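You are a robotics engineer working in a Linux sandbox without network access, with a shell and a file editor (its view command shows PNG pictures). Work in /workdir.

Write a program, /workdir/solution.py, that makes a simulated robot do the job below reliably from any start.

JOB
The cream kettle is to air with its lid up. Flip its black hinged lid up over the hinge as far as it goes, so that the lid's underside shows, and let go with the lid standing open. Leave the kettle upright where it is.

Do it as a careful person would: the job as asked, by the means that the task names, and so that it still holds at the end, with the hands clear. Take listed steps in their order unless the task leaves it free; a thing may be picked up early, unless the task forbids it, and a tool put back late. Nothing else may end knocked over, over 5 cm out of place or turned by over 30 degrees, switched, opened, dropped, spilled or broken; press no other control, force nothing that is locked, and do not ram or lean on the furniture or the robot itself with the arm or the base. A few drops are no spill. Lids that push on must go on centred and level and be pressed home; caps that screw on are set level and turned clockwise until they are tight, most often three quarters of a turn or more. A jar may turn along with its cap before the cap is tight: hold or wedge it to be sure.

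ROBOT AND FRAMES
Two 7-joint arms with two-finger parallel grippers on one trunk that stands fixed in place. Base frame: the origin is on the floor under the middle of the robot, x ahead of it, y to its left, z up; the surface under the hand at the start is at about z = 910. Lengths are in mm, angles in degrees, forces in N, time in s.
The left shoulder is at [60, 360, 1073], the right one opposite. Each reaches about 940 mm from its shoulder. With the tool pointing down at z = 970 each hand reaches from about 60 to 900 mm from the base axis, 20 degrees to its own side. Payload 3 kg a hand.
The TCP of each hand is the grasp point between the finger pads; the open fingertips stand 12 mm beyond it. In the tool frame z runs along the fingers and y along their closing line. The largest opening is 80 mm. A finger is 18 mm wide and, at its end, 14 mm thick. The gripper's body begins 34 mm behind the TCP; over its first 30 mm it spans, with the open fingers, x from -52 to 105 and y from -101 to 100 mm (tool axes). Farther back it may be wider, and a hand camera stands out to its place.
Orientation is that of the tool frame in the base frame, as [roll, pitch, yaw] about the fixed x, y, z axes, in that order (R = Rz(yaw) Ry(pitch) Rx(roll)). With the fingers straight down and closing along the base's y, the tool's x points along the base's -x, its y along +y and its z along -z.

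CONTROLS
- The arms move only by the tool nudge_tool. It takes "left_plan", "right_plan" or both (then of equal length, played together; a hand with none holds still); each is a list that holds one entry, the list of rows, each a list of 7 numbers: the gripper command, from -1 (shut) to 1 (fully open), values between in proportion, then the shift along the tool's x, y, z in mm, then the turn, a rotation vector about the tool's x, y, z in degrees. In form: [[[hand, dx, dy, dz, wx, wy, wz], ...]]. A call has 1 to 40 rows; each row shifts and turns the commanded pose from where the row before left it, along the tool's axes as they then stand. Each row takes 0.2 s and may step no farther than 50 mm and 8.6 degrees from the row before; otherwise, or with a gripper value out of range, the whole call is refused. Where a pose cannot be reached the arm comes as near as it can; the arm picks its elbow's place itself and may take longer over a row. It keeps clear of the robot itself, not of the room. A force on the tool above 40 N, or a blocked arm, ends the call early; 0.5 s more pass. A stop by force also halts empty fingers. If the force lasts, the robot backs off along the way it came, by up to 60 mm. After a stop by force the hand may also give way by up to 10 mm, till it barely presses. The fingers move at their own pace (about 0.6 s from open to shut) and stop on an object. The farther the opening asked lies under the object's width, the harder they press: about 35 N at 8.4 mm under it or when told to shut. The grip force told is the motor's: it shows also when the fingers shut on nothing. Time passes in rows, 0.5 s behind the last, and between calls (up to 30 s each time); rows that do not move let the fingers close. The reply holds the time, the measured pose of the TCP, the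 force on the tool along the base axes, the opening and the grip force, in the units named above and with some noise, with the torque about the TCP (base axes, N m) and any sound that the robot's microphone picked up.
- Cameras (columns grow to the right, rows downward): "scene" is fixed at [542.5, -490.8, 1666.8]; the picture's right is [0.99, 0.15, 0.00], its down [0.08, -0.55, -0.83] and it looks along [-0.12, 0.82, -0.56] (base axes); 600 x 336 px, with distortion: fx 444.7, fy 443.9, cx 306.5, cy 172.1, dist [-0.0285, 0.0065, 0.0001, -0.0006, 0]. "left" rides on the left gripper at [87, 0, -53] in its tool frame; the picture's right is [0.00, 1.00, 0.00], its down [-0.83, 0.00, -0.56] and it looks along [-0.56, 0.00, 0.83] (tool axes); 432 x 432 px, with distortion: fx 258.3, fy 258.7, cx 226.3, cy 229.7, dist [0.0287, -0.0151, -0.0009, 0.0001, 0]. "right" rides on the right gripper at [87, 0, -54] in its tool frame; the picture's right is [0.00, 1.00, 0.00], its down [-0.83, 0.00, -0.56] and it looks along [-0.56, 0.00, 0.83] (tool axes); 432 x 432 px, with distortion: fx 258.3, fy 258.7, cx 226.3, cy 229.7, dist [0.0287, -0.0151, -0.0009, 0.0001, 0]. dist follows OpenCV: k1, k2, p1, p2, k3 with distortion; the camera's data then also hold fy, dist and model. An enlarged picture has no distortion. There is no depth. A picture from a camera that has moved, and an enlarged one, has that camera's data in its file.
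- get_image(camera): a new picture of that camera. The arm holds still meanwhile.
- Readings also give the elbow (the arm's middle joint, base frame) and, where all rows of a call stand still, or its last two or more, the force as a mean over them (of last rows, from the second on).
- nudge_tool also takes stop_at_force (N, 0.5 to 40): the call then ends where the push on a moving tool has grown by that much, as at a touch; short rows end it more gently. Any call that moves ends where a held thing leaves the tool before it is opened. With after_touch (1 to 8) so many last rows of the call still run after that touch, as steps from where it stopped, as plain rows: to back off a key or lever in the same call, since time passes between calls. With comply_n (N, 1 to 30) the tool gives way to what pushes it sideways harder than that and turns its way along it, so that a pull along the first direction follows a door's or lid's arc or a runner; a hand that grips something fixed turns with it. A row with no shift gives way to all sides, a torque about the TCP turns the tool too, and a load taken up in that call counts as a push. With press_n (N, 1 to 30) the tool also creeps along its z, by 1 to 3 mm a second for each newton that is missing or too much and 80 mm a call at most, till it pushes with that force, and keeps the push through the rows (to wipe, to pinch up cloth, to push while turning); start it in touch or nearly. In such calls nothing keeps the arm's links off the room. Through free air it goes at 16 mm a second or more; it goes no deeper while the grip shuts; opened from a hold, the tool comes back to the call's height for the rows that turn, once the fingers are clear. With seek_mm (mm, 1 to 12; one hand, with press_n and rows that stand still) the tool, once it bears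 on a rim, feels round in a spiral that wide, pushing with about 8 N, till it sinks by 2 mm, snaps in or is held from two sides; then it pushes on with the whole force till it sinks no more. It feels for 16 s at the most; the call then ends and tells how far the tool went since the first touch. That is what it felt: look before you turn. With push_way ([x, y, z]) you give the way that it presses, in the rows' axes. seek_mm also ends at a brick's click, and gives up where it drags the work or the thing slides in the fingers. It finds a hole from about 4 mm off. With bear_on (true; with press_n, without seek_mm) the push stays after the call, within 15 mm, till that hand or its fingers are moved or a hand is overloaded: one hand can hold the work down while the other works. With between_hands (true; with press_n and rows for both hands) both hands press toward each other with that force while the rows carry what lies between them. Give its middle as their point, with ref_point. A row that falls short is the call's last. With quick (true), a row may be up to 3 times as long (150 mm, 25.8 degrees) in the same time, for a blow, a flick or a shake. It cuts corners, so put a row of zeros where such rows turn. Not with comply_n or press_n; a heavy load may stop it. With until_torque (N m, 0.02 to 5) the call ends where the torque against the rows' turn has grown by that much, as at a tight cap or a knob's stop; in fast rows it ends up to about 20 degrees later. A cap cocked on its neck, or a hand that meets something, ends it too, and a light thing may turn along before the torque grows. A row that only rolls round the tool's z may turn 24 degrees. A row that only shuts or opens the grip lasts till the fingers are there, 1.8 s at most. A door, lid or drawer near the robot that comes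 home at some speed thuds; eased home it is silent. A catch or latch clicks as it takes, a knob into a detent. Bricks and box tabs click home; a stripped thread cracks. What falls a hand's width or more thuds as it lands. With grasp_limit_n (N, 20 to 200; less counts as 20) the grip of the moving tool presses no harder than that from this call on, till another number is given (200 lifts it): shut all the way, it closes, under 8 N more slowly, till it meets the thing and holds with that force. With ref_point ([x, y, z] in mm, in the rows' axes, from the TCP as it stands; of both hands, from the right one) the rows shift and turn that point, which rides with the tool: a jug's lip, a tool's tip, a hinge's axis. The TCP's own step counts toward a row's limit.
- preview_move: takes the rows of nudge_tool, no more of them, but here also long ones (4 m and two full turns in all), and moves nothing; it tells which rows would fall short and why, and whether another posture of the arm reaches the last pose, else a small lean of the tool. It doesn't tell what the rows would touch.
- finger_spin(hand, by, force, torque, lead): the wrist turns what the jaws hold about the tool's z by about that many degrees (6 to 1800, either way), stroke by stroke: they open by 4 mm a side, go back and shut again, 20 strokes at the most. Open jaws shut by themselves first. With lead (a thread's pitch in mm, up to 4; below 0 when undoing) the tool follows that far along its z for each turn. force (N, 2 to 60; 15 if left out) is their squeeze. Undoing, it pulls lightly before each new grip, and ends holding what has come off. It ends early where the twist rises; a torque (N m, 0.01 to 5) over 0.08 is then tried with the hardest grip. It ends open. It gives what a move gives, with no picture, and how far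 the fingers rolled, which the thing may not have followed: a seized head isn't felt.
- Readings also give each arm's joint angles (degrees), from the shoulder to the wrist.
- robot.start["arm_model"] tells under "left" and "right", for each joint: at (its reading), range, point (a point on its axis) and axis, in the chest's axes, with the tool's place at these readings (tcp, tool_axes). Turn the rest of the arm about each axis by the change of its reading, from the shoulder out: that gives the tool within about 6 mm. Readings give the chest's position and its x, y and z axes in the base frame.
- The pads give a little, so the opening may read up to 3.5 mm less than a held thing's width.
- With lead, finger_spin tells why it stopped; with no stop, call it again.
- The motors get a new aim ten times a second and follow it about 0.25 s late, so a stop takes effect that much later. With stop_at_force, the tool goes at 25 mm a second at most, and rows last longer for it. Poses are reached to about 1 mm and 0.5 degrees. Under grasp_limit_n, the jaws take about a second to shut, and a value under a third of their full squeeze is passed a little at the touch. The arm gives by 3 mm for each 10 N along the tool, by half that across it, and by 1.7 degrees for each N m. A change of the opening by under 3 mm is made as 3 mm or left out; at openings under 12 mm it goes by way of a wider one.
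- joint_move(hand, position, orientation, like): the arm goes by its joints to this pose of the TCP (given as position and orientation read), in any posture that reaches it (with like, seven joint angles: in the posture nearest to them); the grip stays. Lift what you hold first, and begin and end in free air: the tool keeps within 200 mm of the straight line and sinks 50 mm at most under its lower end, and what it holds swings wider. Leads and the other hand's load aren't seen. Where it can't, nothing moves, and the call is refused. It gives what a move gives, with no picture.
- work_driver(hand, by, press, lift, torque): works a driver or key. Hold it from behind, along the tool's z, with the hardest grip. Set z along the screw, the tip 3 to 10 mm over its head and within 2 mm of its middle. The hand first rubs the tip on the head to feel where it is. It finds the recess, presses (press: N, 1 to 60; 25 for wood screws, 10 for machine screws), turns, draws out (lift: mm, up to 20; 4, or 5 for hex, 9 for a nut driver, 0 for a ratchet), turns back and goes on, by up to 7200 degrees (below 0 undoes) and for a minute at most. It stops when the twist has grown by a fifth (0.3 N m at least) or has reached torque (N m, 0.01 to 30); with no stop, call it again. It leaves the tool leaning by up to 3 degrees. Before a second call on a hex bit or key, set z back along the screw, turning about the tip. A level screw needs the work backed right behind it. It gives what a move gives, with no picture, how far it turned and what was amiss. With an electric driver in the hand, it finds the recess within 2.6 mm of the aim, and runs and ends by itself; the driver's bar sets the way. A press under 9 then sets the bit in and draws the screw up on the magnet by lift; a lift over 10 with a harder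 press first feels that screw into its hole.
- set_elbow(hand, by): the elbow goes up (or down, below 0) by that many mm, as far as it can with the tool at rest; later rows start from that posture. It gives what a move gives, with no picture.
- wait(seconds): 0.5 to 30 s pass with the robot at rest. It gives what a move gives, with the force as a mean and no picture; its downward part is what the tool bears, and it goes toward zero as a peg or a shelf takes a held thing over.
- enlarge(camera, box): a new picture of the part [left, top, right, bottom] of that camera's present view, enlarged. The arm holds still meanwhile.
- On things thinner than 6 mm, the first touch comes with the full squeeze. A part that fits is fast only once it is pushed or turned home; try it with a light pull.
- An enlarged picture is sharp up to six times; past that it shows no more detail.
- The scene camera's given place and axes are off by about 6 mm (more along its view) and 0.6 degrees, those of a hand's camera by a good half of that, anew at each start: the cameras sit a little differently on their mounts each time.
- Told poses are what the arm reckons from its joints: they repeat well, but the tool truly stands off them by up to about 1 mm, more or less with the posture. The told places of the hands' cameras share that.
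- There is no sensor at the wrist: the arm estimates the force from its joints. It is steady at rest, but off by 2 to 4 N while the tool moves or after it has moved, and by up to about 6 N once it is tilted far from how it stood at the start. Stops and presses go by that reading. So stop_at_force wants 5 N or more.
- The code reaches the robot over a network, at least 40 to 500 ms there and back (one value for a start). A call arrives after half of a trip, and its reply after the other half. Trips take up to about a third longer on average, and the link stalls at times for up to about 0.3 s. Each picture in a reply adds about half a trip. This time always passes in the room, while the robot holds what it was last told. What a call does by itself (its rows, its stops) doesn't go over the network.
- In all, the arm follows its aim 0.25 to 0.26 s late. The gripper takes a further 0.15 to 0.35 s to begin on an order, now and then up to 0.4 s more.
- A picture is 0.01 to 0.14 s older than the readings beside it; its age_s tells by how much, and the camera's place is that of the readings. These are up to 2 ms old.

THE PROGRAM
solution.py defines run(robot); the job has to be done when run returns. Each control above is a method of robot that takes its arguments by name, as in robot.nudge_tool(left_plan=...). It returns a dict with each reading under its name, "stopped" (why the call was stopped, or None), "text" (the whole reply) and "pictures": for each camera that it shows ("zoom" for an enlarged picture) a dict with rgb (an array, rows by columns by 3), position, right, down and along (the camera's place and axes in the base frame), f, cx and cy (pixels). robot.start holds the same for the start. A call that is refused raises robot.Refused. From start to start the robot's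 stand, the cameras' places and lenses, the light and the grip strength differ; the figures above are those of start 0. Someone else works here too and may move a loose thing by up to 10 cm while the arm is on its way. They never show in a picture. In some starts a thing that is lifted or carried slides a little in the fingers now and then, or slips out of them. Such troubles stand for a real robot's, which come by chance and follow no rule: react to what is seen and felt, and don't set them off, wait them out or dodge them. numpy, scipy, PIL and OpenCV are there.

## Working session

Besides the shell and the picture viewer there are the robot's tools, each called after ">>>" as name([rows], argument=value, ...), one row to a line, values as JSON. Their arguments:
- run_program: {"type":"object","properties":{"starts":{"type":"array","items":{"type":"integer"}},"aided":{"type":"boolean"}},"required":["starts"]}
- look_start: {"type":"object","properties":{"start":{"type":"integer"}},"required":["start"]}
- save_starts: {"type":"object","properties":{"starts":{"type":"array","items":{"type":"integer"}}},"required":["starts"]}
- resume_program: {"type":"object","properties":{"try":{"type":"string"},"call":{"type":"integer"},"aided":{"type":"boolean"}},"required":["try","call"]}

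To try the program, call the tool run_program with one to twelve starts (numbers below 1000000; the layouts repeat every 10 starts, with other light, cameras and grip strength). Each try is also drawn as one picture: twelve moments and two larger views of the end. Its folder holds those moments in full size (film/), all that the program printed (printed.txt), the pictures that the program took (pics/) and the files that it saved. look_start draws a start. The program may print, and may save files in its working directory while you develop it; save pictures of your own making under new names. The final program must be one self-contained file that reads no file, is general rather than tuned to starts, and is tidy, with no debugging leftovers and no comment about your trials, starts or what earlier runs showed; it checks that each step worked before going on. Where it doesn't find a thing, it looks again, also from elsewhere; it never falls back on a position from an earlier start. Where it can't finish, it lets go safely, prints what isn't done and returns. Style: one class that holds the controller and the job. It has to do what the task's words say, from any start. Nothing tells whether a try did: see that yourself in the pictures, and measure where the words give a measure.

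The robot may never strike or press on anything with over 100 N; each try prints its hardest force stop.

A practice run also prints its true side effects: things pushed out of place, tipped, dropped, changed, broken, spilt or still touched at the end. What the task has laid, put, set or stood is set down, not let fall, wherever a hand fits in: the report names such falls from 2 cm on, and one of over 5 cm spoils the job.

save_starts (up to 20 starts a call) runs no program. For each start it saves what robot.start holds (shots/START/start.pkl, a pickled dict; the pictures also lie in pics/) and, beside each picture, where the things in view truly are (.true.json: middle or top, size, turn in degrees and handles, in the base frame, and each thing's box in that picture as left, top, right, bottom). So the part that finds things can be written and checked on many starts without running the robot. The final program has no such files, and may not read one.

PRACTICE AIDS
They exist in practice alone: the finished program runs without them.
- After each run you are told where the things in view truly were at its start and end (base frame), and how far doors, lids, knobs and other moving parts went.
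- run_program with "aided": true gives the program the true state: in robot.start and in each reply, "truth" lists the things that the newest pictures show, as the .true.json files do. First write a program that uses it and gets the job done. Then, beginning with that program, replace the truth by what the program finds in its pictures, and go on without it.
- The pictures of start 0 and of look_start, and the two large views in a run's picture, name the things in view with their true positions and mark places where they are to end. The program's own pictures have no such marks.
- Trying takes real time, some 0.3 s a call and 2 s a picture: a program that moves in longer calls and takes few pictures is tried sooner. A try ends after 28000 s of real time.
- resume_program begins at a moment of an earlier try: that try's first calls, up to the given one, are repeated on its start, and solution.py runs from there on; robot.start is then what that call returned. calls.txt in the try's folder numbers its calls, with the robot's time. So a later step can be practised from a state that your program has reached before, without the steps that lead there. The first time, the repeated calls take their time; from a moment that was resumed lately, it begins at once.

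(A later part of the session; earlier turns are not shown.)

>>> run_program(starts=[310,4711,52002,613,70004,815,9906,100007,208,999999])

```text
start 310: the program ran to its end; ended at 41 s after 23 calls; force stops 0; side effects: none; picture: runs/018_start310/film.png
truly, at the start (base frame, mm): kettle lid middle [589.0, 65.0, 1125.0], turned to -0.0 degrees (shut 0.0, open 82.0)
truly, at the end (base frame, mm): kettle lid middle [589.0, 15.0, 1182.0], turned to 82.0 degrees (shut 0.0, open 82.0); kettle middle [588.0, 37.0, 1024.0], turned -90.0 degrees; kettle switch middle [491.0, 12.0, 948.0], turned to 0.0 degrees (shut 0.0, open 14.0); dial middle [348.0, -200.0, 958.0], turned to 0.0 degrees (shut 0.0, open 355.0); tea infuser middle [488.0, -180.0, 965.0], turned 90.0 degrees; kitchen timer middle [348.0, -200.0, 927.0], turned -90.0 degrees; kettle base middle [588.0, 68.0, 921.0], turned -90.0 degrees; kettle base plug middle [830.0, -190.0, 1090.0], turned -90.0 degrees
truly, parts that move: kettle lid turns from 0 (shut) to 82 (open) degrees: -0 at the start, -0 to 82 on the way, 82 at the end; kettle switch turns from 0 (shut) to 14 (open) degrees: 0 at the start, 0 to 0 on the way, 0 at the end; dial turns from 0 (shut) to 355 (open) degrees: 0 at the start, 0 to 0 on the way, 0 at the end
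Done: the kettle's lid stands open at its stop and the hands are clear.

start 4711: the program ran to its end; ended at 41 s after 23 calls; force stops 0; side effects: none; picture: runs/018_start4711/film.png
truly, at the start (base frame, mm): kettle lid middle [589.0, 15.0, 1125.0], turned to -0.0 degrees (shut 0.0, open 82.0); kettle base plug middle [830.0, -240.0, 1090.0], turned -90.0 degrees; tea infuser middle [488.0, -230.0, 965.0], turned 90.0 degrees; kettle middle [588.0, -13.0, 1024.0], turned -90.0 degrees
truly, at the end (base frame, mm): kettle lid middle [588.0, -35.0, 1182.0], turned to 82.0 degrees (shut 0.0, open 82.0); kettle middle [588.0, -14.0, 1024.0], turned -90.0 degrees; dial middle [348.0, -250.0, 958.0], turned to 0.0 degrees (shut 0.0, open 355.0); kettle switch middle [491.0, -38.0, 948.0], turned to 0.0 degrees (shut 0.0, open 14.0); tea infuser middle [488.0, -230.0, 965.0], turned 90.0 degrees; kitchen timer middle [348.0, -250.0, 927.0], turned -90.0 degrees; kettle base middle [588.0, 18.0, 921.0], turned -90.0 degrees; kettle base plug middle [830.0, -240.0, 1090.0], turned -90.0 degrees
truly, parts that move: kettle lid turns from 0 (shut) to 82 (open) degrees: -0 at the start, -0 to 82 on the way, 82 at the end; kettle switch turns from 0 (shut) to 14 (open) degrees: 0 at the start, 0 to 0 on the way, 0 at the end; dial turns from 0 (shut) to 355 (open) degrees: 0 at the start, 0 to 0 on the way, 0 at the end
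Done: the kettle's lid stands open at its stop and the hands are clear.

start 52002: the program ran to its end; ended at 41 s after 23 calls; force stops 0; side effects: none; picture: runs/018_start52002/film.png
truly, at the start (base frame, mm): kettle lid middle [589.0, -35.0, 1125.0], turned to -0.0 degrees (shut 0.0, open 82.0); kettle base plug middle [830.0, -290.0, 1090.0], turned -90.0 degrees; tea infuser middle [488.0, -280.0, 965.0], turned 90.0 degrees; dial middle [348.0, -300.0, 958.0], turned to 0.0 degrees (shut 0.0, open 355.0); tap spout middle [700.0, -733.0, 1182.0], turned to 0.0 degrees (shut 0.0, open 60.0)
truly, at the end (base frame, mm): kettle lid middle [589.0, -85.0, 1182.0], turned to 81.8 degrees (shut 0.0, open 82.0); kettle middle [588.0, -63.0, 1024.0], turned -90.0 degrees; kettle switch middle [492.0, -88.0, 948.0], turned to 0.0 degrees (shut 0.0, open 14.0); dial middle [348.0, -300.0, 958.0], turned to 0.0 degrees (shut 0.0, open 355.0); tea infuser middle [488.0, -280.0, 965.0], turned 90.0 degrees; kitchen timer middle [348.0, -300.0, 927.0], turned -90.0 degrees; kettle base middle [588.0, -32.0, 921.0], turned -90.0 degrees; kettle base plug middle [830.0, -290.0, 1090.0], turned -90.0 degrees
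truly, parts that move: kettle lid turns from 0 (shut) to 82 (open) degrees: -0 at the start, -0 to 81.8 on the way, 81.8 at the end; dial turns from 0 (shut) to 355 (open) degrees: 0 at the start, 0 to 0 on the way, 0 at the end; tap spout turns from 0 (shut) to 60 (open) degrees: 0 at the start, 0 to 0 on the way, 0 at the end; kettle switch turns from 0 (shut) to 14 (open) degrees: 0 at the start, 0 to 0 on the way, 0 at the end
Done: the kettle's lid stands open at its stop and the hands are clear.

start 613: the program ran to its end; ended at 43 s after 23 calls; force stops 0; side effects: none; picture: runs/018_start613/film.png
truly, at the start (base frame, mm): kettle lid middle [589.0, 65.0, 1125.0], turned to -0.0 degrees (shut 0.0, open 82.0); tumbler middle [728.0, 110.0, 1706.0], turned 90.0 degrees; tumbler middle [728.0, -50.0, 1706.0], turned 90.0 degrees
truly, at the end (base frame, mm): kettle lid middle [589.0, 15.0, 1182.0], turned to 81.8 degrees (shut 0.0, open 82.0); kettle middle [588.0, 37.0, 1024.0], turned -90.0 degrees; kettle switch middle [492.0, 12.0, 948.0], turned to 0.0 degrees (shut 0.0, open 14.0); dial middle [348.0, -200.0, 958.0], turned to 0.0 degrees (shut 0.0, open 355.0); tea infuser middle [488.0, -180.0, 965.0], turned 90.0 degrees; kitchen timer middle [348.0, -200.0, 927.0], turned -90.0 degrees; kettle base middle [588.0, 68.0, 921.0], turned -90.0 degrees; kettle base plug middle [830.0, -190.0, 1090.0], turned -90.0 degrees
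truly, parts that move: kettle lid turns from 0 (shut) to 82 (open) degrees: -0 at the start, -0 to 81.8 on the way, 81.8 at the end; kettle switch turns from 0 (shut) to 14 (open) degrees: 0 at the start, 0 to 0 on the way, 0 at the end; dial turns from 0 (shut) to 355 (open) degrees: 0 at the start, 0 to 0 on the way, 0 at the end
Done: the kettle's lid stands open at its stop and the hands are clear.

start 70004: the program ran to its end; ended at 45 s after 23 calls; force stops 0; side effects: none; picture: runs/018_start70004/film.png
truly, at the start (base frame, mm): kettle lid middle [589.0, 15.0, 1125.0], turned to -0.0 degrees (shut 0.0, open 82.0); kettle base plug middle [830.0, -240.0, 1090.0], turned -90.0 degrees; tea infuser middle [488.0, -230.0, 965.0], turned 90.0 degrees; kettle middle [588.0, -13.0, 1024.0], turned -90.0 degrees
truly, at the end (base frame, mm): kettle lid middle [588.0, -36.0, 1182.0], turned to 81.7 degrees (shut 0.0, open 82.0); kettle middle [588.0, -14.0, 1024.0], turned -90.0 degrees; kettle switch middle [491.0, -39.0, 948.0], turned to 0.0 degrees (shut 0.0, open 14.0); dial middle [348.0, -250.0, 958.0], turned to 0.0 degrees (shut 0.0, open 355.0); tea infuser middle [488.0, -230.0, 965.0], turned 90.0 degrees; kitchen timer middle [348.0, -250.0, 927.0], turned -90.0 degrees; kettle base middle [588.0, 18.0, 921.0], turned -90.0 degrees; kettle base plug middle [830.0, -240.0, 1090.0], turned -90.0 degrees
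truly, parts that move: kettle lid turns from 0 (shut) to 82 (open) degrees: -0 at the start, -0 to 82 on the way, 81.7 at the end; kettle switch turns from 0 (shut) to 14 (open) degrees: 0 at the start, 0 to 0 on the way, 0 at the end; dial turns from 0 (shut) to 355 (open) degrees: 0 at the start, 0 to 0 on the way, 0 at the end
Done: the kettle's lid stands open at its stop and the hands are clear.

start 815: the program ran to its end; ended at 48 s after 23 calls; force stops 0; side effects: none; picture: runs/018_start815/film.png
truly, at the start (base frame, mm): kettle lid middle [589.0, -35.0, 1125.0], turned to -0.0 degrees (shut 0.0, open 82.0)
truly, at the end (base frame, mm): kettle lid middle [589.0, -85.0, 1182.0], turned to 81.7 degrees (shut 0.0, open 82.0); kettle middle [588.0, -63.0, 1024.0], turned -90.0 degrees; kettle switch middle [492.0, -88.0, 948.0], turned to 0.0 degrees (shut 0.0, open 14.0); dial middle [348.0, -300.0, 958.0], turned to 0.0 degrees (shut 0.0, open 355.0); tea infuser middle [488.0, -280.0, 965.0], turned 90.0 degrees; kitchen timer middle [348.0, -300.0, 927.0], turned -90.0 degrees; kettle base middle [588.0, -32.0, 921.0], turned -90.0 degrees; kettle base plug middle [830.0, -290.0, 1090.0], turned -90.0 degrees
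truly, parts that move: kettle lid turns from 0 (shut) to 82 (open) degrees: -0 at the start, -0 to 81.8 on the way, 81.7 at the end; kettle switch turns from 0 (shut) to 14 (open) degrees: 0 at the start, 0 to 0 on the way, 0 at the end; dial turns from 0 (shut) to 355 (open) degrees: 0 at the start, 0 to 0 on the way, 0 at the end
Done: the kettle's lid stands open at its stop and the hands are clear.

start 9906: the program ran to its end; ended at 44 s after 23 calls; force stops 0; side effects: none; picture: runs/018_start9906/film.png
truly, at the start (base frame, mm): kettle lid middle [589.0, 65.0, 1125.0], turned to -0.0 degrees (shut 0.0, open 82.0)
truly, at the end (base frame, mm): kettle lid middle [589.0, 15.0, 1182.0], turned to 81.9 degrees (shut 0.0, open 82.0); kettle middle [588.0, 37.0, 1024.0], turned -90.0 degrees; kettle switch middle [492.0, 12.0, 948.0], turned to 0.0 degrees (shut 0.0, open 14.0); dial middle [348.0, -200.0, 958.0], turned to 0.0 degrees (shut 0.0, open 355.0); tea infuser middle [488.0, -180.0, 965.0], turned 90.0 degrees; kitchen timer middle [348.0, -200.0, 927.0], turned -90.0 degrees; kettle base middle [588.0, 68.0, 921.0], turned -90.0 degrees; kettle base plug middle [830.0, -190.0, 1090.0], turned -90.0 degrees
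truly, parts that move: kettle lid turns from 0 (shut) to 82 (open) degrees: -0 at the start, -0 to 82 on the way, 81.9 at the end; kettle switch turns from 0 (shut) to 14 (open) degrees: 0 at the start, 0 to 0 on the way, 0 at the end; dial turns from 0 (shut) to 355 (open) degrees: 0 at the start, 0 to 0 on the way, 0 at the end
Done: the kettle's lid stands open at its stop and the hands are clear.

start 100007: the program ran to its end; ended at 40 s after 23 calls; force stops 0; side effects: none; picture: runs/018_start100007/film.png
truly, at the start (base frame, mm): kettle lid middle [589.0, 15.0, 1125.0], turned to -0.0 degrees (shut 0.0, open 82.0); dial middle [348.0, -250.0, 958.0], turned to 0.0 degrees (shut 0.0, open 355.0); tea infuser middle [488.0, -230.0, 965.0], turned 90.0 degrees; kettle middle [588.0, -13.0, 1024.0], turned -90.0 degrees; kitchen timer middle [348.0, -250.0, 927.0], turned -90.0 degrees; kettle switch middle [491.0, -37.0, 948.0], turned to 0.0 degrees (shut 0.0, open 14.0)
truly, at the end (base frame, mm): kettle lid middle [589.0, -35.0, 1182.0], turned to 82.0 degrees (shut 0.0, open 82.0); kettle middle [589.0, -14.0, 1024.0], turned -90.0 degrees; kettle switch middle [492.0, -38.0, 948.0], turned to 0.0 degrees (shut 0.0, open 14.0); dial middle [348.0, -250.0, 958.0], turned to 0.0 degrees (shut 0.0, open 355.0); tea infuser middle [488.0, -230.0, 965.0], turned 90.0 degrees; kitchen timer middle [348.0, -250.0, 927.0], turned -90.0 degrees; kettle base middle [588.0, 18.0, 921.0], turned -90.0 degrees; kettle base plug middle [830.0, -240.0, 1090.0], turned -90.0 degrees
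truly, parts that move: kettle lid turns from 0 (shut) to 82 (open) degrees: -0 at the start, -0 to 82 on the way, 82 at the end; dial turns from 0 (shut) to 355 (open) degrees: 0 at the start, 0 to 0 on the way, 0 at the end; kettle switch turns from 0 (shut) to 14 (open) degrees: 0 at the start, 0 to 0 on the way, 0 at the end
Done: the kettle's lid stands open at its stop and the hands are clear.

start 208: the program ran to its end; ended at 43 s after 23 calls; force stops 0; side effects: none; picture: runs/018_start208/film.png
truly, at the start (base frame, mm): kettle lid middle [589.0, -35.0, 1125.0], turned to -0.0 degrees (shut 0.0, open 82.0); kettle base plug middle [830.0, -290.0, 1090.0], turned -90.0 degrees; tea infuser middle [488.0, -280.0, 965.0], turned 90.0 degrees; dial middle [348.0, -300.0, 958.0], turned to 0.0 degrees (shut 0.0, open 355.0); kettle middle [588.0, -63.0, 1024.0], turned -90.0 degrees; kitchen timer middle [348.0, -300.0, 927.0], turned -90.0 degrees
truly, at the end (base frame, mm): kettle lid middle [589.0, -85.0, 1182.0], turned to 82.0 degrees (shut 0.0, open 82.0); kettle middle [589.0, -63.0, 1024.0], turned -90.0 degrees; kettle switch middle [492.0, -87.0, 948.0], turned to 0.0 degrees (shut 0.0, open 14.0); dial middle [348.0, -300.0, 958.0], turned to 0.0 degrees (shut 0.0, open 355.0); tea infuser middle [488.0, -280.0, 965.0], turned 90.0 degrees; kitchen timer middle [348.0, -300.0, 927.0], turned -90.0 degrees; kettle base middle [588.0, -32.0, 921.0], turned -90.0 degrees; kettle base plug middle [830.0, -290.0, 1090.0], turned -90.0 degrees
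truly, parts that move: kettle lid turns from 0 (shut) to 82 (open) degrees: -0 at the start, -0 to 82 on the way, 82 at the end; dial turns from 0 (shut) to 355 (open) degrees: 0 at the start, 0 to 0 on the way, 0 at the end; kettle switch turns from 0 (shut) to 14 (open) degrees: 0 at the start, 0 to 0 on the way, 0 at the end
Done: the kettle's lid stands open at its stop and the hands are clear.

start 999999: the program ran to its end; ended at 40 s after 23 calls; force stops 0; side effects: none; picture: runs/018_start999999/film.png
truly, at the start (base frame, mm): kettle lid middle [589.0, 65.0, 1125.0], turned to -0.0 degrees (shut 0.0, open 82.0); tumbler middle [728.0, 110.0, 1706.0], turned 90.0 degrees
truly, at the end (base frame, mm): kettle lid middle [589.0, 14.0, 1182.0], turned to 82.0 degrees (shut 0.0, open 82.0); kettle middle [588.0, 36.0, 1024.0], turned -90.0 degrees; kettle switch middle [492.0, 12.0, 948.0], turned to 0.0 degrees (shut 0.0, open 14.0); dial middle [348.0, -200.0, 958.0], turned to 0.0 degrees (shut 0.0, open 355.0); tea infuser middle [488.0, -180.0, 965.0], turned 90.0 degrees; kitchen timer middle [348.0, -200.0, 927.0], turned -90.0 degrees; kettle base middle [588.0, 68.0, 921.0], turned -90.0 degrees; kettle base plug middle [830.0, -190.0, 1090.0], turned -90.0 degrees
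truly, parts that move: kettle lid turns from 0 (shut) to 82 (open) degrees: -0 at the start, -0 to 82 on the way, 82 at the end; kettle switch turns from 0 (shut) to 14 (open) degrees: 0 at the start, 0 to 0 on the way, 0 at the end; dial turns from 0 (shut) to 355 (open) degrees: 0 at the start, 0 to 0 on the way, 0 at the end
Done: the kettle's lid stands open at its stop and the hands are clear.
```

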